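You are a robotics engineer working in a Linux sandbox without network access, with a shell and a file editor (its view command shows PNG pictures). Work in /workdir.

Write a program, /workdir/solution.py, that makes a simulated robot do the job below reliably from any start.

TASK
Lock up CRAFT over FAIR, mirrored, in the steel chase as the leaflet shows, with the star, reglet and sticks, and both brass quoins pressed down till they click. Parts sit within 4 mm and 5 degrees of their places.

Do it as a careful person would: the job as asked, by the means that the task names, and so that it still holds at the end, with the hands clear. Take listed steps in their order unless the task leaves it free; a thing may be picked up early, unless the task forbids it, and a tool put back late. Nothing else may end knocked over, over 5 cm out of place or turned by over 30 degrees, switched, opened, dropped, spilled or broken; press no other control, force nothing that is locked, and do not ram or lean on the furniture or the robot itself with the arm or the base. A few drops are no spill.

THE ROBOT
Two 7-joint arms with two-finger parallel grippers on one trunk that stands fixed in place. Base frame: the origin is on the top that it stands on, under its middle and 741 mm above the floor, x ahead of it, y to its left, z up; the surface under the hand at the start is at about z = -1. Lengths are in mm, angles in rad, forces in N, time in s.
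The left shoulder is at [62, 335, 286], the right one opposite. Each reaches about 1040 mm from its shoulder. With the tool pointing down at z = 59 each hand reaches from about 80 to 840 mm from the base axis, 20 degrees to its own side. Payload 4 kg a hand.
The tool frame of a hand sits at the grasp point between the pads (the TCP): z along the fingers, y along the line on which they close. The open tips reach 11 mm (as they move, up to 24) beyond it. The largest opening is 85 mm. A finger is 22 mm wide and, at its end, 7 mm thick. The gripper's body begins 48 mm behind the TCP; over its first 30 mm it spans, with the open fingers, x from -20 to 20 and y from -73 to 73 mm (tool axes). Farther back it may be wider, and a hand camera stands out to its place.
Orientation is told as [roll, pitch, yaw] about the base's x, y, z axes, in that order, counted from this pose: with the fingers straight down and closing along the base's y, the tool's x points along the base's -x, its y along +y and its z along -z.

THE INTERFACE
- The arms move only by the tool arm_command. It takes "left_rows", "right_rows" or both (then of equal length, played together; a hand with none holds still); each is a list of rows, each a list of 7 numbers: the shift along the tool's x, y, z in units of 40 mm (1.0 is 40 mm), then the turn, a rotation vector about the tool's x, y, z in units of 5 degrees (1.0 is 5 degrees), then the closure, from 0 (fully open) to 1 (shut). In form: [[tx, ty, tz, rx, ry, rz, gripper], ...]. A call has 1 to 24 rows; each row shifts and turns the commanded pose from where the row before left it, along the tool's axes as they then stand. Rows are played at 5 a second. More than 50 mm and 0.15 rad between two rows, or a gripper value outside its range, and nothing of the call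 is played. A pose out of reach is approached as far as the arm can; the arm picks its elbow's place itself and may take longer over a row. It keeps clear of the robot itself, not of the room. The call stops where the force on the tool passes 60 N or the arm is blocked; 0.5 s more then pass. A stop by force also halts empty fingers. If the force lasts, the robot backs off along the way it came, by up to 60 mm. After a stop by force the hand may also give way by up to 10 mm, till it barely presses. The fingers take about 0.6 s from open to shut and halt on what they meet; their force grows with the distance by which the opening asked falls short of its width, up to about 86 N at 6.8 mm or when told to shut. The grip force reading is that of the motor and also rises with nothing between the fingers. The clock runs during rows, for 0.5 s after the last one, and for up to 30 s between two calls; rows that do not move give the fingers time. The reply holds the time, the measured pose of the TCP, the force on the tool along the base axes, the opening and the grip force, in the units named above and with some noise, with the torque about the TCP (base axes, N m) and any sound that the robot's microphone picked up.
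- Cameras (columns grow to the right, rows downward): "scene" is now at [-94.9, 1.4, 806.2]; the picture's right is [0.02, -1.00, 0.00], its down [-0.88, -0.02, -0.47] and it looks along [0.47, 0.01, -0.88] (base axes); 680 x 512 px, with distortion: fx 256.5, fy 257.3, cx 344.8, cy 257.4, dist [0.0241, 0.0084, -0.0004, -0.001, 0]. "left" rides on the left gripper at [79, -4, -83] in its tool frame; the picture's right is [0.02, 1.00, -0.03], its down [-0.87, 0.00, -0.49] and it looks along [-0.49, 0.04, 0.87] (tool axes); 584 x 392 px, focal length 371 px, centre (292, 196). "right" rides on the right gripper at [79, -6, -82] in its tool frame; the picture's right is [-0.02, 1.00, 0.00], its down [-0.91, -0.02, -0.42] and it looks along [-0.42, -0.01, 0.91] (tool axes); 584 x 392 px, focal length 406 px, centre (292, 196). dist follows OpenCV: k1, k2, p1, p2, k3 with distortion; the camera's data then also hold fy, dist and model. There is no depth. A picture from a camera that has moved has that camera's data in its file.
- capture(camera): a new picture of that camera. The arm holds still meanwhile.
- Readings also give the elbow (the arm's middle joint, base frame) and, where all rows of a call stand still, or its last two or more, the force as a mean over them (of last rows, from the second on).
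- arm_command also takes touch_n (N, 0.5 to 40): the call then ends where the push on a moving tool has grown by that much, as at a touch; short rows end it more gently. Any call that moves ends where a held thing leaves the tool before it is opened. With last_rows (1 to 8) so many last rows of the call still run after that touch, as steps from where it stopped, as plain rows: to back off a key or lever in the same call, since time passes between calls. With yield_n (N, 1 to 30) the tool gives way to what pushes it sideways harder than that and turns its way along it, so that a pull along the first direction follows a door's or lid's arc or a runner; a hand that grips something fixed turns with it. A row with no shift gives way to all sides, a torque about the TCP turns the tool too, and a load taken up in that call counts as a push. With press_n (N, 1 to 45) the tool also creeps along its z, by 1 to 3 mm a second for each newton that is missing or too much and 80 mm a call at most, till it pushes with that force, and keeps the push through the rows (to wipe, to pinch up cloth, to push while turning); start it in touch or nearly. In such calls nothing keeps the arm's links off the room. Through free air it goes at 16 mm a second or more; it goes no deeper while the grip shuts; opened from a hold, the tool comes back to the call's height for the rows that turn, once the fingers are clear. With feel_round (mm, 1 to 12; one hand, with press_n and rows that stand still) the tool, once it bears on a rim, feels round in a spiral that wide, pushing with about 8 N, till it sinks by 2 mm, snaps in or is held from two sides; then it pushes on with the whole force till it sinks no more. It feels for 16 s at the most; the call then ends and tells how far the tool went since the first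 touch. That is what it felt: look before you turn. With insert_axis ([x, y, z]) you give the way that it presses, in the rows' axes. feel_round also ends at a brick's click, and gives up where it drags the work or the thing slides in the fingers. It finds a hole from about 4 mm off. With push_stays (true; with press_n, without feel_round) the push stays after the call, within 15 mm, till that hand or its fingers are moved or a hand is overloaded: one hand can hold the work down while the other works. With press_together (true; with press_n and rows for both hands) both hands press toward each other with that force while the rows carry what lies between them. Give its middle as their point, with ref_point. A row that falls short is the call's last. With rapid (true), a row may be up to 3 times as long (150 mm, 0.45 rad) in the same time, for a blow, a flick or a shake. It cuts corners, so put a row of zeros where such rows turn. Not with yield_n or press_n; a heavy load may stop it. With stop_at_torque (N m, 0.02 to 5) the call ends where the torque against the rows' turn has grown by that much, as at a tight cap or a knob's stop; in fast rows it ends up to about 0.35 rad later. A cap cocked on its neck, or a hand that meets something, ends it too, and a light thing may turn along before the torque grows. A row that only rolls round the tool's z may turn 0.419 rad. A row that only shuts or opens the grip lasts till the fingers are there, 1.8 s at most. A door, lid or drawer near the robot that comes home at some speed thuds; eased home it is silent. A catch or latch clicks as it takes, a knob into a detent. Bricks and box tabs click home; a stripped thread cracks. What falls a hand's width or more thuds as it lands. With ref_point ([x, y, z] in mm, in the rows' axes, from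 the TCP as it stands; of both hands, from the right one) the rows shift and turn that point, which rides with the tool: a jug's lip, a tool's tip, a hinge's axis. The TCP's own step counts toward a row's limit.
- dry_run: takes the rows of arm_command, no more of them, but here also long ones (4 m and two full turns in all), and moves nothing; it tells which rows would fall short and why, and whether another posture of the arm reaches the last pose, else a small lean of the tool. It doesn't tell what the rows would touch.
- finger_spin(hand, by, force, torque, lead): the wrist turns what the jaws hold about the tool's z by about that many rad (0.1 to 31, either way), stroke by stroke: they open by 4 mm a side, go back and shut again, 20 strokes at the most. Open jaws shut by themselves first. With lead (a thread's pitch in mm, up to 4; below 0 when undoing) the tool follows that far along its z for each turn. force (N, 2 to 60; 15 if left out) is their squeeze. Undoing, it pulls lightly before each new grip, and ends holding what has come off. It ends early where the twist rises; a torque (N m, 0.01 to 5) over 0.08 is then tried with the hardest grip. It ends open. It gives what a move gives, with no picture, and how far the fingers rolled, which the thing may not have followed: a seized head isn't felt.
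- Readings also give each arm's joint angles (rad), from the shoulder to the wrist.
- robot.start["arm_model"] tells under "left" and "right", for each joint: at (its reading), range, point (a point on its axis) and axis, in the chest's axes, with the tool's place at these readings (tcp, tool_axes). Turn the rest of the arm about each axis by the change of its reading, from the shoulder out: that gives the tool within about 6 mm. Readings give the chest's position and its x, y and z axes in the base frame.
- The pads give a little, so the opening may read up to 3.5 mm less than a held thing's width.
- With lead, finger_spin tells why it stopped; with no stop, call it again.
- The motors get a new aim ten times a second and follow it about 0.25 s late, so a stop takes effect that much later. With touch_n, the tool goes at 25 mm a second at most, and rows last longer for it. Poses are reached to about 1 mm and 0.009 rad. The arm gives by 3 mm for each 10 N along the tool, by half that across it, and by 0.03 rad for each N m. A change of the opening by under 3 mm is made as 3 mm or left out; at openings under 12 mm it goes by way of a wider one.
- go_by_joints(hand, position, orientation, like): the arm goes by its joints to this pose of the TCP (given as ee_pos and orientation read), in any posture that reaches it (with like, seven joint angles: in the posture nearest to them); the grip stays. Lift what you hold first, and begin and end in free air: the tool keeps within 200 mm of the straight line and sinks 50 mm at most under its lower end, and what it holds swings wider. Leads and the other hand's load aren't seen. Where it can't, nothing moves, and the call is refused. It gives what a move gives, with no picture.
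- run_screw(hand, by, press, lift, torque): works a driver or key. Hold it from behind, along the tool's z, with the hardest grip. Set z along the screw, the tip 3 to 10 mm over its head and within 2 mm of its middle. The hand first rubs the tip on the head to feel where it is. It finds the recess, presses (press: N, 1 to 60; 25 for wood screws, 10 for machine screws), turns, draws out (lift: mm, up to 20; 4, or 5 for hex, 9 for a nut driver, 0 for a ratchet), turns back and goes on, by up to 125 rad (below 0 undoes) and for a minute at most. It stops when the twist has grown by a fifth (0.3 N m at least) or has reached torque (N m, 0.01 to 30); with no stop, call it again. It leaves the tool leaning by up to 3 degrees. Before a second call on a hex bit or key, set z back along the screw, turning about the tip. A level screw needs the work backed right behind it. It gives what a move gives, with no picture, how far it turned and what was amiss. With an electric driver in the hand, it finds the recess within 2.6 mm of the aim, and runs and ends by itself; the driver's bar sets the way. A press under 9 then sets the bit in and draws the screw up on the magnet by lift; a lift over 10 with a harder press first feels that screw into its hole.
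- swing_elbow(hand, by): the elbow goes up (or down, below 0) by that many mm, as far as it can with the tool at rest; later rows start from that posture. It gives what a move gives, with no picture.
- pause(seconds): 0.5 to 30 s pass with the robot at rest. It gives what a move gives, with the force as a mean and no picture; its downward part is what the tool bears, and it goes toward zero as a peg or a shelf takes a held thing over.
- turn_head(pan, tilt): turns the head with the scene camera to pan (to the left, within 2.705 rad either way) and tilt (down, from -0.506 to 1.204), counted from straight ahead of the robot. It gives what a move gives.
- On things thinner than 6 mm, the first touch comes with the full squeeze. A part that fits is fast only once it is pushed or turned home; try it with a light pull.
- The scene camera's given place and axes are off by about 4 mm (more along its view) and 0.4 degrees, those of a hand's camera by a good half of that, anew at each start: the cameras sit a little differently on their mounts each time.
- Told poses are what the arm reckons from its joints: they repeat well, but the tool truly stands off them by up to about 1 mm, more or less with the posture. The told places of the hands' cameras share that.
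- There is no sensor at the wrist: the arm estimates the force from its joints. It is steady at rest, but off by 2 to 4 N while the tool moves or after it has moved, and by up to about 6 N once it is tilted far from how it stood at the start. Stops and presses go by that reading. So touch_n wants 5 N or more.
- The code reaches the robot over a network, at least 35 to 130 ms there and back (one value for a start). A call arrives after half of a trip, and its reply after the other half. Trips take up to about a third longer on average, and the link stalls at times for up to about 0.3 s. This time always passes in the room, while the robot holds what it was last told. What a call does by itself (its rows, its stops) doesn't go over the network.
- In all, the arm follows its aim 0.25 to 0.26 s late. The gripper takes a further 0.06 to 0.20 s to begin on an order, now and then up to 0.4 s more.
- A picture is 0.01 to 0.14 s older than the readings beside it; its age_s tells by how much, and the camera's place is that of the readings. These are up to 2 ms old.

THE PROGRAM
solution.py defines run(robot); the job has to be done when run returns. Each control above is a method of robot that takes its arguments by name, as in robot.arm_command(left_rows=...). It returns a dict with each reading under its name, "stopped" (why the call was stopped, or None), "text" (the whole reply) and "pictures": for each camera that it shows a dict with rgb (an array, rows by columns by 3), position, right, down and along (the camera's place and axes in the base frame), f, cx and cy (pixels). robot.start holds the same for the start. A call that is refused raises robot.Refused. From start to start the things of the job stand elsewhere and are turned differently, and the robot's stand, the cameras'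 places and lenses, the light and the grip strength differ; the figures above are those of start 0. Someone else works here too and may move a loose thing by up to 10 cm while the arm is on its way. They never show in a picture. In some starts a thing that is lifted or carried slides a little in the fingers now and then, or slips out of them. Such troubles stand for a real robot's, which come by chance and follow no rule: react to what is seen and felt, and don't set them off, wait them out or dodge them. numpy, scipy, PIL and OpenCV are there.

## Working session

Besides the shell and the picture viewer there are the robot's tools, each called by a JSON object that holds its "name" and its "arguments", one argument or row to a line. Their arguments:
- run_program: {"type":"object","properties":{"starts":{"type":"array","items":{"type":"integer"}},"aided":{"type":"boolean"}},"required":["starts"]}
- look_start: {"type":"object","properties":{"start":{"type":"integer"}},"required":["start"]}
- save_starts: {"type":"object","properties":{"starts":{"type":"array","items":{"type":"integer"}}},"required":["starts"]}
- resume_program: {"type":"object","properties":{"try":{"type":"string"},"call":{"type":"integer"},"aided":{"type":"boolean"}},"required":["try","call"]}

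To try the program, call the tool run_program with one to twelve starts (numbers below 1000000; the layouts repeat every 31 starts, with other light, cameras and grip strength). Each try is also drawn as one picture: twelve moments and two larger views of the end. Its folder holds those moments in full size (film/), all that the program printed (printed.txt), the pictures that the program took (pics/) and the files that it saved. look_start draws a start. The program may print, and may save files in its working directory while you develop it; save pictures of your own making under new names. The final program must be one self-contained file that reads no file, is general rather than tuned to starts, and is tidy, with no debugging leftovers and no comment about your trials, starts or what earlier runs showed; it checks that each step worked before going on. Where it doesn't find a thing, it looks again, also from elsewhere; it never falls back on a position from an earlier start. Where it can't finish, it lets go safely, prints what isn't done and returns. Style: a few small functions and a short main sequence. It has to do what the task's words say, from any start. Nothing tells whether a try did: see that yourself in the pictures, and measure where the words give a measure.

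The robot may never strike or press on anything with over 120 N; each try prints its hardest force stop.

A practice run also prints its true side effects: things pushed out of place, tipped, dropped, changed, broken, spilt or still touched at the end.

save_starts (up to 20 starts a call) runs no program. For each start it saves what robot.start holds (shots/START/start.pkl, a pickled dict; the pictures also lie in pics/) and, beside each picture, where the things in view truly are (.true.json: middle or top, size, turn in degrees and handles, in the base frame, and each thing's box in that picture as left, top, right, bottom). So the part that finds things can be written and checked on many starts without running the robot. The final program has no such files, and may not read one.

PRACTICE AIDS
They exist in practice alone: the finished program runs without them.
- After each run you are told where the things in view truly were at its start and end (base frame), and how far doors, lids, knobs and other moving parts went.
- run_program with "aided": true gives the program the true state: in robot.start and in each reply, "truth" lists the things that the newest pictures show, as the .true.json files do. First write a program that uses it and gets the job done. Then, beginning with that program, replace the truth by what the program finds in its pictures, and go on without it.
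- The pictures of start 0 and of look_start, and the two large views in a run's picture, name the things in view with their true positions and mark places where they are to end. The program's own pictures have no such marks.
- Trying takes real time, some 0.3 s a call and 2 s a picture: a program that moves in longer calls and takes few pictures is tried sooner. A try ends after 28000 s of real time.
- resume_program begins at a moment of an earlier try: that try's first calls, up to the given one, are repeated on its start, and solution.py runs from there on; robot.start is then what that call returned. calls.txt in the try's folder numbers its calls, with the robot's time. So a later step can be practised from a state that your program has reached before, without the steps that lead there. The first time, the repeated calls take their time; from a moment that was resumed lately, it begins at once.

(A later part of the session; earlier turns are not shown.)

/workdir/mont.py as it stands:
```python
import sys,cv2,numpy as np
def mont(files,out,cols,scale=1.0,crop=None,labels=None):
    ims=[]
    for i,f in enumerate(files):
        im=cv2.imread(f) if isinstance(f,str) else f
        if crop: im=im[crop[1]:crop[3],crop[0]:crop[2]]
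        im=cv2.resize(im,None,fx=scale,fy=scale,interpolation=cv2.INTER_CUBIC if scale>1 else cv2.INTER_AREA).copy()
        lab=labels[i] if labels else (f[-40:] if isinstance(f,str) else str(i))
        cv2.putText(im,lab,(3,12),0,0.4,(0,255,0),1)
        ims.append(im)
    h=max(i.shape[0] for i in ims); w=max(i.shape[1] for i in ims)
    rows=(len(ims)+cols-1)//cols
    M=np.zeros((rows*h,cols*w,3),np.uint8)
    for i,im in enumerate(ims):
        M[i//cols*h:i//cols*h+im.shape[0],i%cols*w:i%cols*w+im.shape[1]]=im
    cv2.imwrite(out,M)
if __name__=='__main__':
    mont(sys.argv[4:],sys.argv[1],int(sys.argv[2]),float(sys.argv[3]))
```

{"name": "run_program", "arguments": {
  "starts": [437,439,441,442,444,445,447,449,454,456,458,462]
}}

```text
start 437: the program ran to its end; ended at 1033 s after 609 calls; force stops 0; side effects: none; picture: runs/049_start437/film.png
truly, at the start (base frame, mm): letter c type block middle [471.0, 265.0, 3.0], turned -117.0 degrees; letter r type block middle [114.0, 244.0, 3.0], turned 57.0 degrees; letter a type block middle [342.0, -489.0, 3.0], turned 144.0 degrees; letter f type block middle [491.0, -460.0, 3.0], turned 7.0 degrees; letter t type block middle [332.0, -558.0, 3.0], turned -99.0 degrees; letter f type block middle [556.0, -425.0, 3.0], turned 155.0 degrees; letter a type block middle [358.0, -316.0, 3.0], turned 141.0 degrees; letter i type block middle [587.0, 217.0, 3.0], turned 58.0 degrees; letter r type block middle [166.0, -55.0, 3.0], turned -134.0 degrees; star type block middle [313.0, 254.0, 3.0], turned 70.0 degrees; thin red reglet middle [475.0, -17.0, 0.0], turned 88.0 degrees; short spacing stick middle [360.0, 133.0, 0.0], turned 65.0 degrees; long spacing stick middle [459.0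, 340.0, 0.0], turned -13.0 degrees; short quoin middle [248.0, -280.0, 0.0], turned 105.0 degrees; long quoin middle [405.0, -418.0, 0.0], turned 180.0 degrees; poster leaflet middle [590.0, -120.0, 118.0], turned -91.0 degrees
truly, at the end (base frame, mm): letter c type block middle [363.0, -129.0, 7.0], turned -90.0 degrees; letter r type block middle [311.0, -48.0, 7.0], turned -90.0 degrees; letter a type block middle [311.0, -99.0, 7.0], turned -90.0 degrees; letter f type block middle [311.0, -130.0, 7.0], turned -90.0 degrees; letter t type block middle [364.0, -2.0, 7.0], turned -90.0 degrees; letter f type block middle [364.0, -30.0, 7.0], turned -90.0 degrees; letter a type block middle [364.0, -62.0, 7.0], turned -90.0 degrees; letter i type block middle [311.0, -73.0, 7.0], turned 90.0 degrees; letter r type block middle [364.0, -96.0, 7.0], turned -90.0 degrees; star type block middle [311.0, -9.0, 7.0], turned 0.0 degrees; thin red reglet middle [337.0, -66.0, 4.0], turned 90.0 degrees; short spacing stick middle [336.0, -152.0, 4.0], turned 0.0 degrees; long spacing stick middle [281.0, -73.0, 4.0], turned -90.0 degrees; short quoin middle [336.0, -168.0, 7.0], turned 90.0 degrees; long quoin middle [266.0, -66.0, 7.0], turned 89.0 degrees; letter s type block middle [442.0, -338.0, 3.0], turned -101.0 degrees
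The forme is locked up: both quoins have clicked.

start 439: the program ran to its end; ended at 940 s after 578 calls; force stops 0; side effects: none; picture: runs/049_start439/film.png
truly, at the start (base frame, mm): letter c type block middle [158.0, -116.0, 7.0], turned -65.0 degrees; letter r type block middle [228.0, 436.0, 7.0], turned 149.0 degrees; letter a type block middle [301.0, 205.0, 7.0], turned -3.0 degrees; letter f type block middle [441.0, -114.0, 7.0], turned 64.0 degrees; letter t type block middle [167.0, -32.0, 7.0], turned -172.0 degrees; letter f type block middle [356.0, -237.0, 7.0], turned -155.0 degrees; letter a type block middle [568.0, -355.0, 7.0], turned -68.0 degrees; letter i type block middle [265.0, -131.0, 7.0], turned -169.0 degrees; letter r type block middle [473.0, -342.0, 7.0], turned -88.0 degrees; star type block middle [423.0, 431.0, 7.0], turned 69.0 degrees; thin red reglet middle [251.0, 324.0, 3.0], turned 90.0 degrees; short spacing stick middle [283.0, -296.0, 3.0], turned 111.0 degrees; long spacing stick middle [466.0, 53.0, 3.0], turned -79.0 degrees; short quoin middle [466.0, 331.0, 3.0], turned 31.0 degrees; long quoin middle [296.0, 425.0, 3.0], turned -96.0 degrees; poster leaflet middle [617.0, 55.0, 135.0], turned -85.0 degrees
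truly, at the end (base frame, mm): letter c type block middle [373.0, -8.0, 11.0], turned -86.0 degrees; letter r type block middle [371.0, 24.0, 11.0], turned -86.0 degrees; letter a type block middle [369.0, 59.0, 11.0], turned -86.0 degrees; letter f type block middle [367.0, 91.0, 11.0], turned -86.0 degrees; letter t type block middle [365.0, 119.0, 11.0], turned -86.0 degrees; letter f type block middle [320.0, -14.0, 11.0], turned -86.0 degrees; letter a type block middle [318.0, 18.0, 11.0], turned -86.0 degrees; letter i type block middle [317.0, 44.0, 11.0], turned -86.0 degrees; letter r type block middle [315.0, 69.0, 11.0], turned -86.0 degrees; star type block middle [312.0, 108.0, 11.0], turned 4.0 degrees; thin red reglet middle [343.0, 52.0, 7.0], turned 94.0 degrees; short spacing stick middle [348.0, -34.0, 7.0], turned -176.0 degrees; long spacing stick middle [287.0, 41.0, 7.0], turned -86.0 degrees; short quoin middle [349.0, -50.0, 11.0], turned 94.0 degrees; long quoin middle [271.0, 47.0, 11.0], turned -86.0 degrees; letter o type block middle [366.0, 269.0, 17.0], turned -138.0 degrees
A step has failed: the T is not between the fingers.
The forme is locked up: both quoins have clicked.

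start 441: the program ran to its end; ended at 1049 s after 594 calls; force stops 0; side effects: none; picture: runs/049_start441/film.png
truly, at the start (base frame, mm): letter c type block middle [323.0, -269.0, 6.0], turned -46.0 degrees; letter r type block middle [241.0, -169.0, 6.0], turned -149.0 degrees; letter a type block middle [95.0, 189.0, 6.0], turned 136.0 degrees; letter f type block middle [176.0, -163.0, 6.0], turned 92.0 degrees; letter t type block middle [17.0, 163.0, 6.0], turned 45.0 degrees; letter f type block middle [128.0, -97.0, 6.0], turned 157.0 degrees; letter a type block middle [190.0, 351.0, 6.0], turned 141.0 degrees; letter i type block middle [297.0, 249.0, 6.0], turned -131.0 degrees; letter r type block middle [-36.0, 317.0, 6.0], turned -75.0 degrees; star type block middle [391.0, -109.0, 6.0], turned 48.0 degrees; thin red reglet middle [452.0, 353.0, 3.0], turned 26.0 degrees; short spacing stick middle [367.0, -301.0, 3.0], turned 73.0 degrees; long spacing stick middle [344.0, 40.0, 3.0], turned 81.0 degrees; short quoin middle [252.0, -288.0, 3.0], turned 133.0 degrees; long quoin middle [231.0, 500.0, 3.0], turned 66.0 degrees; poster leaflet middle [517.0, 62.0, 120.0], turned -87.0 degrees
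truly, at the end (base frame, mm): letter c type block middle [274.0, 16.0, 10.0], turned -86.0 degrees; letter r type block middle [272.0, 45.0, 10.0], turned -86.0 degrees; letter a type block middle [270.0, 76.0, 10.0], turned -86.0 degrees; letter f type block middle [227.0, 12.0, 10.0], turned -86.0 degrees; letter t type block middle [267.0, 129.0, 10.0], turned -86.0 degrees; letter f type block middle [268.0, 104.0, 10.0], turned -86.0 degrees; letter a type block middle [225.0, 40.0, 10.0], turned -86.0 degrees; letter i type block middle [224.0, 63.0, 10.0], turned -86.0 degrees; letter r type block middle [222.0, 85.0, 10.0], turned -86.0 degrees; star type block middle [220.0, 120.0, 10.0], turned 4.0 degrees; thin red reglet middle [247.0, 70.0, 7.0], turned -86.0 degrees; short spacing stick middle [250.0, -6.0, 7.0], turned 3.0 degrees; long spacing stick middle [197.0, 60.0, 7.0], turned 93.0 degrees; short quoin middle [252.0, -21.0, 10.0], turned 93.0 degrees; long quoin middle [183.0, 66.0, 10.0], turned -87.0 degrees; letter o type block middle [247.0, 312.0, 7.0], turned -108.0 degrees
A step has failed: the R cannot be reached.
The forme is locked up: both quoins have clicked.

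start 442: the program ran to its end; ended at 934 s after 544 calls; force stops 0; side effects: none; picture: runs/049_start442/film.png
truly, at the start (base frame, mm): letter c type block middle [414.0, 266.0, 3.0], turned -153.0 degrees; letter r type block middle [171.0, 28.0, 3.0], turned 133.0 degrees; letter f type block middle [249.0, 303.0, 3.0], turned -157.0 degrees; letter t type block middle [348.0, -173.0, 3.0], turned 15.0 degrees; letter f type block middle [119.0, -185.0, 3.0], turned -86.0 degrees; letter a type block middle [272.0, -142.0, 3.0], turned -3.0 degrees; letter i type block middle [424.0, -98.0, 3.0], turned 155.0 degrees; letter r type block middle [320.0, 267.0, 3.0], turned -13.0 degrees; star type block middle [148.0, 210.0, 3.0], turned 140.0 degrees; thin red reglet middle [459.0, 57.0, -1.0], turned 105.0 degrees; short spacing stick middle [238.0, -305.0, -1.0], turned 176.0 degrees; long spacing stick middle [265.0, 358.0, -1.0], turned 6.0 degrees; short quoin middle [493.0, -214.0, -1.0], turned -45.0 degrees; long quoin middle [324.0, 576.0, -1.0], turned -42.0 degrees; steel chase middle [311.0, 84.0, 1.0], turned -90.0 degrees; poster leaflet middle [604.0, 90.0, 121.0], turned -90.0 degrees
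truly, at the end (base frame, mm): letter c type block middle [351.0, 35.0, 7.0], turned -90.0 degrees; letter r type block middle [297.0, 117.0, 7.0], turned -91.0 degrees; letter a type block middle [296.0, 65.0, 7.0], turned -91.0 degrees; letter f type block middle [352.0, 136.0, 7.0], turned -90.0 degrees; letter t type block middle [352.0, 165.0, 7.0], turned -90.0 degrees; letter f type block middle [296.0, 32.0, 7.0], turned -91.0 degrees; letter a type block middle [352.0, 103.0, 7.0], turned -90.0 degrees; letter i type block middle [297.0, 92.0, 7.0], turned -91.0 degrees; letter r type block middle [352.0, 68.0, 7.0], turned -90.0 degrees; star type block middle [298.0, 157.0, 7.0], turned 179.0 degrees; thin red reglet middle [324.0, 98.0, 3.0], turned 89.0 degrees; short spacing stick middle [324.0, 10.0, 3.0], turned 180.0 degrees; long spacing stick middle [267.0, 91.0, 4.0], turned 89.0 degrees; short quoin middle [324.0, -6.0, 7.0], turned -91.0 degrees; long quoin middle [252.0, 98.0, 7.0], turned 89.0 degrees; letter o type block middle [453.0, 332.0, 3.0], turned -84.0 degrees
A step has failed: the long stick has left the fingers.
The forme is locked up: both quoins have clicked.

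start 444: the program ran to its end; ended at 882 s after 564 calls; force stops 0; side effects: none; picture: runs/049_start444/film.png
truly, at the start (base frame, mm): letter c type block middle [254.0, 260.0, 6.0], turned -66.0 degrees; letter r type block middle [246.0, -330.0, 6.0], turned -141.0 degrees; letter a type block middle [363.0, 198.0, 6.0], turned 95.0 degrees; letter f type block middle [145.0, 7.0, 6.0], turned -113.0 degrees; letter t type block middle [348.0, -168.0, 6.0], turned -175.0 degrees; letter f type block middle [272.0, -175.0, 6.0], turned 120.0 degrees; letter a type block middle [202.0, -78.0, 6.0], turned -43.0 degrees; letter i type block middle [207.0, 38.0, 6.0], turned -65.0 degrees; letter r type block middle [457.0, 12.0, 6.0], turned -101.0 degrees; star type block middle [320.0, -268.0, 6.0], turned 27.0 degrees; thin red reglet middle [486.0, -101.0, 2.0], turned 108.0 degrees; short spacing stick middle [336.0, -394.0, 2.0], turned -141.0 degrees; long spacing stick middle [331.0, 438.0, 2.0], turned 168.0 degrees; short quoin middle [335.0, 335.0, 2.0], turned -15.0 degrees; long quoin middle [321.0, 502.0, 2.0], turned -158.0 degrees; poster leaflet middle [625.0, 34.0, 121.0], turned -92.0 degrees
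truly, at the end (base frame, mm): letter c type block middle [382.0, 2.0, 10.0], turned -94.0 degrees; letter r type block middle [339.0, 77.0, 10.0], turned -94.0 degrees; letter a type block middle [385.0, 62.0, 10.0], turned -94.0 degrees; letter f type block middle [387.0, 90.0, 10.0], turned -94.0 degrees; letter t type block middle [389.0, 115.0, 10.0], turned -94.0 degrees; letter f type block middle [334.0, 4.0, 10.0], turned -94.0 degrees; letter a type block middle [336.0, 32.0, 10.0], turned -94.0 degrees; letter i type block middle [338.0, 55.0, 10.0], turned -94.0 degrees; letter r type block middle [383.0, 31.0, 10.0], turned -94.0 degrees; star type block middle [341.0, 112.0, 10.0], turned 86.0 degrees; thin red reglet middle [362.0, 59.0, 6.0], turned 86.0 degrees; short spacing stick middle [356.0, -17.0, 6.0], turned 176.0 degrees; long spacing stick middle [312.0, 55.0, 6.0], turned 86.0 degrees; short quoin middle [355.0, -32.0, 9.0], turned -93.0 degrees; long quoin middle [298.0, 63.0, 9.0], turned 86.0 degrees; letter o type block middle [405.0, 340.0, 6.0], turned -79.0 degrees
A step has failed: the A is not between the fingers.
The forme is locked up: both quoins have clicked.

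start 445: the program ran to its end; ended at 1044 s after 617 calls; force stops 0; side effects: none; picture: runs/049_start445/film.png
truly, at the start (base frame, mm): letter c type block middle [328.0, -394.0, 5.0], turned 133.0 degrees; letter r type block middle [156.0, -292.0, 5.0], turned -122.0 degrees; letter a type block middle [633.0, -155.0, 5.0], turned -90.0 degrees; letter f type block middle [300.0, -83.0, 5.0], turned -176.0 degrees; letter t type block middle [233.0, 341.0, 5.0], turned 50.0 degrees; letter f type block middle [287.0, -227.0, 5.0], turned -52.0 degrees; letter a type block middle [128.0, 2.0, 5.0], turned -148.0 degrees; letter i type block middle [440.0, 166.0, 5.0], turned 3.0 degrees; star type block middle [342.0, 473.0, 5.0], turned -22.0 degrees; thin red reglet middle [185.0, 399.0, 1.0], turned 0.0 degrees; short spacing stick middle [487.0, -195.0, 1.0], turned 37.0 degrees; long spacing stick middle [452.0, 3.0, 1.0], turned -90.0 degrees; short quoin middle [422.0, 528.0, 1.0], turned -20.0 degrees; long quoin middle [310.0, 260.0, 1.0], turned -163.0 degrees; poster leaflet middle [609.0, 191.0, 129.0], turned -89.0 degrees; letter o type block middle [408.0, 326.0, 14.0], turned -63.0 degrees
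truly, at the end (base frame, mm): letter c type block middle [352.0, 45.0, 9.0], turned -92.0 degrees; letter r type block middle [303.0, 126.0, 9.0], turned -92.0 degrees; letter a type block middle [302.0, 76.0, 9.0], turned -92.0 degrees; letter f type block middle [356.0, 141.0, 9.0], turned -92.0 degrees; letter t type block middle [357.0, 169.0, 9.0], turned -92.0 degrees; letter f type block middle [300.0, 45.0, 9.0], turned -92.0 degrees; letter a type block middle [354.0, 110.0, 9.0], turned -92.0 degrees; letter i type block middle [303.0, 101.0, 9.0], turned -92.0 degrees; letter r type block middle [353.0, 76.0, 9.0], turned -92.0 degrees; star type block middle [305.0, 164.0, 9.0], turned -2.0 degrees; thin red reglet middle [329.0, 107.0, 5.0], turned -92.0 degrees; short spacing stick middle [325.0, 22.0, 5.0], turned -2.0 degrees; long spacing stick middle [274.0, 102.0, 5.0], turned -92.0 degrees; short quoin middle [324.0, 7.0, 9.0], turned -92.0 degrees; long quoin middle [258.0, 109.0, 8.0], turned 88.0 degrees; letter o type block middle [408.0, 326.0, 14.0], turned -63.0 degrees
A step has failed: the A is not between the fingers.
The forme is locked up: both quoins have clicked.

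start 447: the program ran to its end; ended at 1108 s after 627 calls; force stops 1, the hardest at 60 N; side effects: none; picture: runs/049_start447/film.png
truly, at the start (base frame, mm): letter c type block middle [134.0, -26.0, 11.0], turned 1.0 degrees; letter r type block middle [426.0, 235.0, 11.0], turned -43.0 degrees; letter a type block middle [245.0, 323.0, 11.0], turned -70.0 degrees; letter f type block middle [373.0, -113.0, 11.0], turned -118.0 degrees; letter t type block middle [98.0, -173.0, 11.0], turned 11.0 degrees; letter f type block middle [333.0, -159.0, 11.0], turned 69.0 degrees; letter a type block middle [480.0, -198.0, 11.0], turned -46.0 degrees; letter i type block middle [433.0, -297.0, 11.0], turned -13.0 degrees; letter r type block middle [168.0, 363.0, 11.0], turned -1.0 degrees; star type block middle [146.0, 285.0, 11.0], turned -156.0 degrees; thin red reglet middle [353.0, 533.0, 7.0], turned 151.0 degrees; short spacing stick middle [237.0, -244.0, 7.0], turned 137.0 degrees; long spacing stick middle [444.0, 93.0, 7.0], turned -76.0 degrees; short quoin middle [413.0, 323.0, 7.0], turned -102.0 degrees; long quoin middle [388.0, 440.0, 7.0], turned -151.0 degrees; poster leaflet middle [596.0, 142.0, 141.0], turned -84.0 degrees
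truly, at the end (base frame, mm): letter c type block middle [345.0, 71.0, 15.0], turned -85.0 degrees; letter r type block middle [343.0, 101.0, 15.0], turned -85.0 degrees; letter a type block middle [340.0, 133.0, 15.0], turned -85.0 degrees; letter f type block middle [337.0, 163.0, 15.0], turned -85.0 degrees; letter t type block middle [335.0, 189.0, 15.0], turned -85.0 degrees; letter f type block middle [296.0, 65.0, 15.0], turned -85.0 degrees; letter a type block middle [294.0, 94.0, 15.0], turned -85.0 degrees; letter i type block middle [291.0, 118.0, 15.0], turned 95.0 degrees; letter r type block middle [289.0, 141.0, 15.0], turned -85.0 degrees; star type block middle [286.0, 178.0, 15.0], turned -85.0 degrees; thin red reglet middle [315.0, 127.0, 11.0], turned 95.0 degrees; short spacing stick middle [322.0, 47.0, 11.0], turned -176.0 degrees; long spacing stick middle [264.0, 115.0, 11.0], turned -85.0 degrees; short quoin middle [323.0, 32.0, 14.0], turned -85.0 degrees; long quoin middle [249.0, 120.0, 14.0], turned 95.0 degrees; letter o type block middle [408.0, 379.0, 10.0], turned -91.0 degrees
A step has failed: the chase is not seen clearly.
A step has failed: the R is not between the fingers.
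The forme is locked up: both quoins have clicked.

start 449: the program ran to its end; ended at 1810 s after 980 calls; force stops 0; side effects: none; picture: runs/049_start449/film.png
truly, at the start (base frame, mm): letter c type block middle [273.0, 136.0, 8.0], turned -139.0 degrees; letter r type block middle [440.0, -543.0, 8.0], turned 74.0 degrees; letter a type block middle [325.0, 96.0, 8.0], turned -34.0 degrees; letter f type block middle [496.0, -399.0, 8.0], turned -45.0 degrees; letter t type block middle [475.0, 67.0, 8.0], turned 165.0 degrees; letter f type block middle [251.0, -530.0, 8.0], turned -15.0 degrees; letter a type block middle [127.0, 47.0, 8.0], turned 58.0 degrees; letter i type block middle [430.0, 23.0, 8.0], turned 101.0 degrees; letter r type block middle [137.0, -283.0, 8.0], turned -83.0 degrees; star type block middle [397.0, -305.0, 8.0], turned -86.0 degrees; thin red reglet middle [338.0, 216.0, 5.0], turned 4.0 degrees; short spacing stick middle [416.0, -455.0, 5.0], turned -86.0 degrees; long spacing stick middle [457.0, -107.0, 5.0], turned -94.0 degrees; short quoin middle [205.0, -333.0, 5.0], turned 125.0 degrees; long quoin middle [251.0, 294.0, 5.0], turned 50.0 degrees; poster leaflet middle [613.0, -125.0, 135.0], turned -92.0 degrees
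truly, at the end (base frame, mm): letter c type block middle [354.0, -162.0, 12.0], turned -92.0 degrees; letter r type block middle [355.0, -134.0, 12.0], turned -92.0 degrees; letter a type block middle [356.0, -102.0, 12.0], turned -92.0 degrees; letter f type block middle [357.0, -74.0, 12.0], turned -92.0 degrees; letter t type block middle [358.0, -49.0, 12.0], turned -92.0 degrees; letter f type block middle [306.0, -162.0, 12.0], turned -92.0 degrees; letter a type block middle [308.0, -133.0, 12.0], turned -92.0 degrees; letter i type block middle [309.0, -110.0, 12.0], turned 88.0 degrees; letter r type block middle [310.0, -88.0, 12.0], turned -92.0 degrees; star type block middle [311.0, -53.0, 12.0], turned -92.0 degrees; thin red reglet middle [332.0, -106.0, 9.0], turned -92.0 degrees; short spacing stick middle [329.0, -182.0, 9.0], turned -2.0 degrees; long spacing stick middle [282.0, -111.0, 9.0], turned -93.0 degrees; short quoin middle [328.0, -197.0, 12.0], turned 88.0 degrees; long quoin middle [268.0, -103.0, 12.0], turned -92.0 degrees; letter s type block middle [414.0, -366.0, 14.0], turned 93.0 degrees
A step has failed: the T is not between the fingers.
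A step has failed: the A has left the fingers.
A step has failed: the R has left the fingers.
A step has failed: the R has left the fingers.
A step has failed: the R has left the fingers.
A step has failed: the F has left the fingers.
The forme is locked up: both quoins have clicked.

start 454: the program ran to its end; ended at 930 s after 572 calls; force stops 0; side effects: none; picture: runs/049_start454/film.png
truly, at the start (base frame, mm): letter c type block middle [284.0, -305.0, 3.0], turned 91.0 degrees; letter r type block middle [365.0, 241.0, 3.0], turned -78.0 degrees; letter a type block middle [439.0, 232.0, 3.0], turned 22.0 degrees; letter f type block middle [506.0, -495.0, 3.0], turned -91.0 degrees; letter t type block middle [267.0, 60.0, 3.0], turned -14.0 degrees; letter f type block middle [258.0, -377.0, 3.0], turned -19.0 degrees; letter a type block middle [173.0, 238.0, 3.0], turned -1.0 degrees; letter i type block middle [247.0, -443.0, 3.0], turned -34.0 degrees; letter r type block middle [205.0, -330.0, 3.0], turned -159.0 degrees; star type block middle [227.0, 336.0, 3.0], turned -3.0 degrees; thin red reglet middle [411.0, -202.0, -1.0], turned 93.0 degrees; short spacing stick middle [431.0, 356.0, -1.0], turned -174.0 degrees; long spacing stick middle [130.0, 91.0, -1.0], turned 75.0 degrees; short quoin middle [71.0, -231.0, -1.0], turned -86.0 degrees; long quoin middle [340.0, -482.0, -1.0], turned -65.0 degrees; poster leaflet middle [586.0, -145.0, 119.0], turned -96.0 degrees
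truly, at the end (base frame, mm): letter c type block middle [329.0, -172.0, 7.0], turned -96.0 degrees; letter r type block middle [284.0, -85.0, 7.0], turned -96.0 degrees; letter a type block middle [336.0, -104.0, 7.0], turned -96.0 degrees; letter f type block middle [275.0, -168.0, 7.0], turned -96.0 degrees; letter t type block middle [343.0, -44.0, 7.0], turned -96.0 degrees; letter f type block middle [339.0, -72.0, 7.0], turned -96.0 degrees; letter a type block middle [279.0, -136.0, 7.0], turned -96.0 degrees; letter i type block middle [282.0, -110.0, 7.0], turned 84.0 degrees; letter r type block middle [332.0, -139.0, 7.0], turned -96.0 degrees; star type block middle [289.0, -46.0, 7.0], turned -6.0 degrees; thin red reglet middle [309.0, -106.0, 4.0], turned 84.0 degrees; short spacing stick middle [299.0, -193.0, 4.0], turned 174.0 degrees; long spacing stick middle [251.0, -107.0, 4.0], turned 84.0 degrees; short quoin middle [297.0, -209.0, 7.0], turned -96.0 degrees; long quoin middle [236.0, -98.0, 7.0], turned 84.0 degrees; letter s type block middle [390.0, -349.0, 14.0], turned -114.0 degrees
A step has failed: the A is not between the fingers.
The forme is locked up: both quoins have clicked.

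start 456: the program ran to its end; ended at 880 s after 529 calls; force stops 0; side effects: none; picture: runs/049_start456/film.png
truly, at the start (base frame, mm): letter c type block middle [321.0, -336.0, 10.0], turned -94.0 degrees; letter r type block middle [386.0, 179.0, 10.0], turned -41.0 degrees; letter a type block middle [174.0, 66.0, 10.0], turned -172.0 degrees; letter f type block middle [357.0, -167.0, 10.0], turned 5.0 degrees; letter t type block middle [491.0, 426.0, 10.0], turned 34.0 degrees; letter f type block middle [436.0, 90.0, 10.0], turned 40.0 degrees; letter a type block middle [558.0, -382.0, 10.0], turned -28.0 degrees; letter i type block middle [343.0, -238.0, 10.0], turned -31.0 degrees; letter r type block middle [337.0, 262.0, 10.0], turned -110.0 degrees; star type block middle [415.0, -364.0, 10.0], turned 73.0 degrees; thin red reglet middle [463.0, -31.0, 7.0], turned -115.0 degrees; short spacing stick middle [190.0, -386.0, 7.0], turned -15.0 degrees; long spacing stick middle [86.0, 176.0, 7.0], turned 148.0 degrees; short quoin middle [265.0, 270.0, 7.0], turned -114.0 degrees; long quoin middle [354.0, 369.0, 7.0], turned 137.0 degrees; poster leaflet middle [607.0, -40.0, 140.0], turned -95.0 degrees
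truly, at the end (base frame, mm): letter c type block middle [348.0, -65.0, 14.0], turned -95.0 degrees; letter r type block middle [351.0, -36.0, 14.0], turned -95.0 degrees; letter a type block middle [354.0, -5.0, 14.0], turned -95.0 degrees; letter f type block middle [301.0, -62.0, 14.0], turned -95.0 degrees; letter t type block middle [359.0, 49.0, 14.0], turned -95.0 degrees; letter f type block middle [356.0, 23.0, 14.0], turned -95.0 degrees; letter a type block middle [304.0, -33.0, 14.0], turned -95.0 degrees; letter i type block middle [306.0, -10.0, 14.0], turned -95.0 degrees; letter r type block middle [308.0, 12.0, 14.0], turned -95.0 degrees; star type block middle [311.0, 46.0, 14.0], turned 175.0 degrees; thin red reglet middle [330.0, -7.0, 11.0], turned -95.0 degrees; short spacing stick middle [322.0, -84.0, 11.0], turned -5.0 degrees; long spacing stick middle [280.0, -8.0, 11.0], turned 84.0 degrees; short quoin middle [320.0, -98.0, 14.0], turned -95.0 degrees; long quoin middle [266.0, -1.0, 14.0], turned 85.0 degrees; letter s type block middle [413.0, -262.0, 11.0], turned -90.0 degrees
The forme is locked up: both quoins have clicked.

start 458: the program ran to its end; ended at 1034 s after 634 calls; force stops 0; side effects: none; picture: runs/049_start458/film.png
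truly, at the start (base frame, mm): letter c type block middle [318.0, -316.0, 11.0], turned 115.0 degrees; letter r type block middle [279.0, 237.0, 11.0], turned -76.0 degrees; letter a type block middle [560.0, -335.0, 11.0], turned 93.0 degrees; letter f type block middle [96.0, -179.0, 11.0], turned 152.0 degrees; letter t type block middle [129.0, 43.0, 11.0], turned 139.0 degrees; letter f type block middle [372.0, 320.0, 11.0], turned -12.0 degrees; letter a type block middle [441.0, 380.0, 11.0], turned 52.0 degrees; letter i type block middle [367.0, 188.0, 11.0], turned -91.0 degrees; letter r type block middle [204.0, 244.0, 11.0], turned -127.0 degrees; star type block middle [450.0, -92.0, 11.0], turned 29.0 degrees; thin red reglet middle [425.0, 113.0, 7.0], turned 83.0 degrees; short spacing stick middle [509.0, -278.0, 7.0], turned -83.0 degrees; long spacing stick middle [231.0, 332.0, 7.0], turned -2.0 degrees; short quoin middle [247.0, -295.0, 7.0], turned -107.0 degrees; long quoin middle [355.0, 478.0, 7.0], turned -27.0 degrees; letter s type block middle [398.0, -295.0, 21.0], turned -113.0 degrees
truly, at the end (base frame, mm): letter c type block middle [343.0, -46.0, 15.0], turned -89.0 degrees; letter r type block middle [342.0, -16.0, 15.0], turned -89.0 degrees; letter a type block middle [293.0, -20.0, 15.0], turned -89.0 degrees; letter f type block middle [294.0, -49.0, 15.0], turned -89.0 degrees; letter t type block middle [340.0, 71.0, 15.0], turned -89.0 degrees; letter f type block middle [341.0, 45.0, 15.0], turned -89.0 degrees; letter a type block middle [341.0, 16.0, 15.0], turned -89.0 degrees; letter i type block middle [293.0, 4.0, 15.0], turned -89.0 degrees; letter r type block middle [292.0, 27.0, 15.0], turned -89.0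 degrees; star type block middle [292.0, 63.0, 15.0], turned 91.0 degrees; thin red reglet middle [317.0, 11.0, 11.0], turned 91.0 degrees; short spacing stick middle [318.0, -69.0, 11.0], turned 2.0 degrees; long spacing stick middle [266.0, 3.0, 11.0], turned 91.0 degrees; short quoin middle [318.0, -83.0, 14.0], turned -88.0 degrees; long quoin middle [251.0, 9.0, 14.0], turned -88.0 degrees; letter s type block middle [398.0, -295.0, 21.0], turned -113.0 degrees
A step has failed: the short quoin has left the fingers.
A step has failed: the long quoin has left the fingers.
The forme is locked up: both quoins have clicked.

start 462: the program ran to its end; ended at 891 s after 558 calls; force stops 0; side effects: none; picture: runs/049_start462/film.png
truly, at the start (base frame, mm): letter c type block middle [542.0, -213.0, 7.0], turned -5.0 degrees; letter r type block middle [139.0, 271.0, 7.0], turned -170.0 degrees; letter a type block middle [407.0, 188.0, 7.0], turned -38.0 degrees; letter f type block middle [206.0, 158.0, 7.0], turned 146.0 degrees; letter t type block middle [98.0, -160.0, 7.0], turned 63.0 degrees; letter f type block middle [328.0, -111.0, 7.0], turned -86.0 degrees; letter a type block middle [245.0, -202.0, 7.0], turned 58.0 degrees; letter i type block middle [407.0, 402.0, 7.0], turned -65.0 degrees; letter r type block middle [450.0, -283.0, 7.0], turned 169.0 degrees; star type block middle [371.0, 467.0, 7.0], turned 76.0 degrees; thin red reglet middle [269.0, 338.0, 4.0], turned -8.0 degrees; short spacing stick middle [283.0, 263.0, 4.0], turned -54.0 degrees; long spacing stick middle [446.0, 15.0, 4.0], turned -79.0 degrees; short quoin middle [326.0, -380.0, 4.0], turned 174.0 degrees; long quoin middle [441.0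, -363.0, 4.0], turned 21.0 degrees; letter o type block middle [373.0, 262.0, 8.0], turned -126.0 degrees
truly, at the end (base frame, mm): letter c type block middle [383.0, -1.0, 11.0], turned -87.0 degrees; letter r type block middle [381.0, 28.0, 11.0], turned -87.0 degrees; letter a type block middle [380.0, 60.0, 11.0], turned -87.0 degrees; letter f type block middle [379.0, 89.0, 11.0], turned -87.0 degrees; letter t type block middle [378.0, 115.0, 11.0], turned -87.0 degrees; letter f type block middle [334.0, -5.0, 11.0], turned -88.0 degrees; letter a type block middle [333.0, 24.0, 11.0], turned -88.0 degrees; letter i type block middle [332.0, 47.0, 11.0], turned -88.0 degrees; letter r type block middle [331.0, 70.0, 11.0], turned -88.0 degrees; star type block middle [329.0, 106.0, 11.0], turned 2.0 degrees; thin red reglet middle [356.0, 55.0, 8.0], turned 92.0 degrees; short spacing stick middle [359.0, -25.0, 8.0], turned 2.0 degrees; long spacing stick middle [304.0, 46.0, 8.0], turned -88.0 degrees; short quoin middle [359.0, -39.0, 11.0], turned 92.0 degrees; long quoin middle [290.0, 52.0, 11.0], turned -87.0 degrees; letter o type block middle [373.0, 262.0, 8.0], turned -126.0 degrees
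The forme is locked up: both quoins have clicked.
```

```bash
cd /workdir && cmp solution.py tmp/solution_049.py && echo same && python3 lint.py; ls runs | tail -14; ls runs/049_start447; grep -n -i "stop\|force" runs/049_start447/calls.txt | head -20; cat runs/049_start447/printed.txt | head -50; sed -n 1,40p pm.py
```

```text
same
attrs never read set()
long [] triple blank False
['            print(f"A step has failed: {trouble}.")', '        print("The forme is locked up: both quoins have clicked.")', '        print(f"Not done, since {trouble}. Not in place: {missing}.")']
[(22, 'set_in'), (23, '__init__'), (23, 'find_parts'), (23, 'search'), (24, 'calibrate'), (24, 'fit_chase'), (25, 'locate'), (32, 'route')]
048_start2
048_start453
049_start437
049_start439
049_start441
049_start442
049_start444
049_start445
049_start447
049_start449
049_start454
049_start456
049_start458
049_start462
calls.txt
film
film.png
pics
printed.txt
solution.py
A step has failed: the chase is not seen clearly.
A step has failed: the R is not between the fingers.
The forme is locked up: both quoins have clicked.
"""pm.py run cols zoom call,call,...  : montage of a final run's pictures by call number"""
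import sys,glob,os
from mont import mont
d=glob.glob(f'/workdir/runs/{sys.argv[1]}*')[0]
calls=[l.split() for l in open(d+'/calls.txt')]
caps=[int(c[0]) for c in calls if c[3]=='capture']
fs=sorted(glob.glob(d+'/pics/*.png'),key=lambda f:int(os.path.basename(f).split('_')[0]))[-len(caps):]
m=dict(zip(caps,fs))
if len(sys.argv)==4:
    a,b=map(int,sys.argv[2:]); t=0
    out=[]
    for c in calls:
        if a<=int(c[0])<=b and c[3]!='dry_run': out.append(f"{c[0]}:{'CAP'+m[int(c[0])][-9:-4] if c[3]=='capture' else round(float(c[1])-t,1)}")
        t=float(c[1])
    print(' '.join(out))
else:
    ns=list(map(int,sys.argv[4].split(','))); mont([m[n] for n in ns],'/tmp/m.png',int(sys.argv[2]),float(sys.argv[3]),labels=[f'{n} {m[n][-9:-4]}' for n in ns])
```

```bash
cd /workdir && wc -l runs/049_start447/calls.txt; head -12 runs/049_start447/calls.txt; python3 pm.py 049_start447 0 2000 | fold -w 220
```

```text
627 runs/049_start447/calls.txt
1 1.2 s turn_head
2 2.8 s arm_command
3 4.2 s arm_command
4 6.0 s arm_command
5 15.4 s go_by_joints
6 16.5 s arm_command
7 19.1 s arm_command
8 28.7 s go_by_joints
9 29.9 s arm_command
10 29.9 s capture
11 32.9 s dry_run
12 38.2 s arm_command
1:1.2 2:1.6 3:1.4 4:1.8 5:9.4 6:1.1 7:2.6 8:9.6 9:1.2 10:CAPscene 12:5.3 13:1.0 14:1.0 15:3.4 16:1.3 17:1.1 19:3.6 20:CAP_left 22:3.0 23:CAP_left 25:3.4 26:CAP_left 28:3.4 29:CAP_left 31:3.2 32:CAP_left 34:3.2 35:CAP_lef
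t 37:5.4 38:1.2 39:6.2 40:1.2 42:5.4 43:2.0 44:0.9 45:3.6 46:1.3 47:1.2 49:5.4 50:0.8 51:CAPright 53:2.8 54:CAPright 56:3.4 57:CAPright 59:3.3 60:CAPright 62:2.6 63:CAPright 65:3.2 66:CAPright 68:5.4 69:2.3 70:CAPscene 7
2:5.4 73:CAPright 75:5.2 76:1.0 77:3.4 78:1.4 79:1.2 81:5.4 82:0.8 83:CAPright 85:2.8 86:CAPright 88:3.4 89:CAPright 91:3.4 92:CAPright 94:2.8 95:CAPright 97:3.7 98:CAPright 100:4.2 101:CAPright 103:3.8 104:CAPright 106:
4.8 107:4.2 108:1.2 110:2.8 111:CAP_left 114:5.3 115:3.4 116:CAP_left 119:1.4 120:2.5 121:1.8 122:1.4 124:4.2 125:CAP_left 126:1.9 127:1.8 128:1.3 129:1.6 130:1.3 131:1.6 132:1.6 134:2.6 135:CAP_left 138:3.0 139:CAP_left
 142:1.3 143:2.6 144:1.8 145:1.3 147:2.8 148:CAP_left 149:1.8 150:1.8 151:1.4 152:1.5 153:1.0 154:1.4 155:1.4 157:2.3 158:CAP_left 160:5.4 161:2.6 162:1.2 165:5.5 166:2.7 167:CAPright 170:1.6 171:2.5 172:1.8 173:1.6 175:
2.3 176:CAPright 177:1.9 178:1.7 179:1.4 180:1.6 181:1.0 182:1.8 183:1.5 185:2.4 186:CAPright 189:3.0 190:CAPright 193:1.4 194:2.5 195:1.8 196:1.5 198:2.2 199:CAPright 200:1.9 201:1.8 202:1.4 203:1.5 204:1.0 205:1.8 206:
1.4 208:2.4 209:CAPright 212:2.8 213:CAPright 216:1.6 217:2.5 218:1.8 219:1.4 221:3.2 222:CAPright 223:1.8 224:1.8 225:1.4 226:1.6 227:1.0 228:1.7 229:1.4 231:5.0 232:CAPright 234:5.5 235:1.8 238:3.0 239:CAP_left 242:2.0
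 243:2.5 244:1.8 245:1.6 247:5.1 248:CAP_left 249:2.1 250:1.7 251:1.6 252:1.0 253:1.6 254:1.4 256:3.4 257:2.2 258:2.8 259:1.3 261:2.6 262:CAP_left 265:2.6 266:CAP_left 268:5.2 269:3.1 270:1.2 273:6.1 274:3.0 275:CAPright
 278:3.6 279:CAPright 282:5.6 283:4.2 284:CAPright 287:5.4 288:1.5 289:2.6 290:1.8 291:1.5 293:3.6 294:2.2 295:1.6 296:1.4 299:1.8 300:CAPright 303:1.6 304:2.5 305:1.6 306:1.4 308:2.7 309:CAPright 310:1.7 311:2.0 312:1.3
 313:1.6 314:1.0 315:1.8 316:1.6 318:2.3 319:CAPright 322:4.0 323:CAPright 325:5.4 326:4.2 329:3.5 330:2.6 331:1.8 332:1.4 334:2.8 335:2.2 336:1.6 337:1.4 339:4.2 342:6.1 343:2.8 344:CAPright 347:6.1 348:1.0 349:2.6 350:
1.8 351:1.8 352:1.6 354:6.2 355:3.5 358:5.5 359:3.0 360:CAPright 362:6.1 363:3.8 366:3.8 367:CAP_left 370:3.2 371:2.5 372:1.8 373:1.4 375:3.4 376:CAP_left 377:1.7 378:2.2 379:1.4 380:1.6 381:1.0 382:1.7 383:1.6 385:2.4 3
86:CAP_left 388:5.4 391:4.0 392:CAPright 395:1.4 396:2.5 397:1.8 398:1.6 400:4.2 401:CAPright 402:1.7 403:2.0 404:1.3 405:1.6 406:1.0 407:1.8 408:1.4 410:2.4 411:CAPright 414:3.8 415:CAPright 418:1.6 419:2.5 420:1.8 421:
1.6 423:3.4 424:CAPright 425:1.7 426:1.8 427:1.4 428:1.5 429:1.0 430:1.6 431:1.4 433:2.4 434:CAPright 437:3.1 438:CAPright 441:1.6 442:2.5 443:1.8 444:1.5 446:5.0 447:CAPright 448:1.6 449:2.0 450:1.4 451:1.5 452:1.0 453:
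1.8 454:1.6 456:4.9 457:CAPright 459:6.1 460:1.8 461:2.5 462:1.2 465:5.6 466:2.5 467:CAP_left 470:1.8 471:2.5 472:1.8 473:1.4 475:2.8 476:CAP_left 477:1.4 478:1.8 479:2.4 480:1.2 481:1.2 482:1.3 483:1.2 484:1.6 485:1.4 4
87:1.1 488:4.1 489:1.3 490:1.2 493:3.4 494:CAP_left 497:1.9 498:2.6 499:1.8 500:1.3 502:2.6 503:CAP_left 504:1.4 505:1.8 506:2.4 507:1.2 508:1.0 509:1.6 510:1.0 511:1.0 512:1.8 513:1.3 515:1.2 516:3.9 517:1.1 518:1.2 521
:5.4 522:CAP_left 525:2.2 526:2.5 527:1.8 528:1.4 530:5.4 531:2.4 532:2.0 533:1.6 536:4.6 537:CAP_left 540:1.6 541:2.6 542:1.8 543:1.5 545:3.4 546:CAP_left 547:1.4 548:1.8 549:1.4 550:1.4 551:1.3 552:1.4 554:1.2 555:3.8 
556:1.3 557:1.4 558:2.0 559:1.1 561:5.4 562:1.2 563:16.0 564:1.2 568:2.6 569:CAP_left 572:2.6 575:3.2 576:2.6 577:1.8 578:1.4 580:6.0 581:5.4 582:5.4 583:4.0 585:4.8 586:2.5 587:1.8 588:1.6 589:1.3 591:5.6 592:3.2 593:1.
7 595:2.2 596:2.1 597:1.6 598:1.4 601:2.0 602:CAPright 605:1.6 606:2.5 607:1.6 608:1.6 610:3.6 611:CAPright 612:1.5 613:1.7 614:1.4 615:1.2 616:1.4 617:1.4 619:1.2 620:3.9 621:1.4 622:2.0 623:1.1 624:1.6 626:5.4 627:2.2
```

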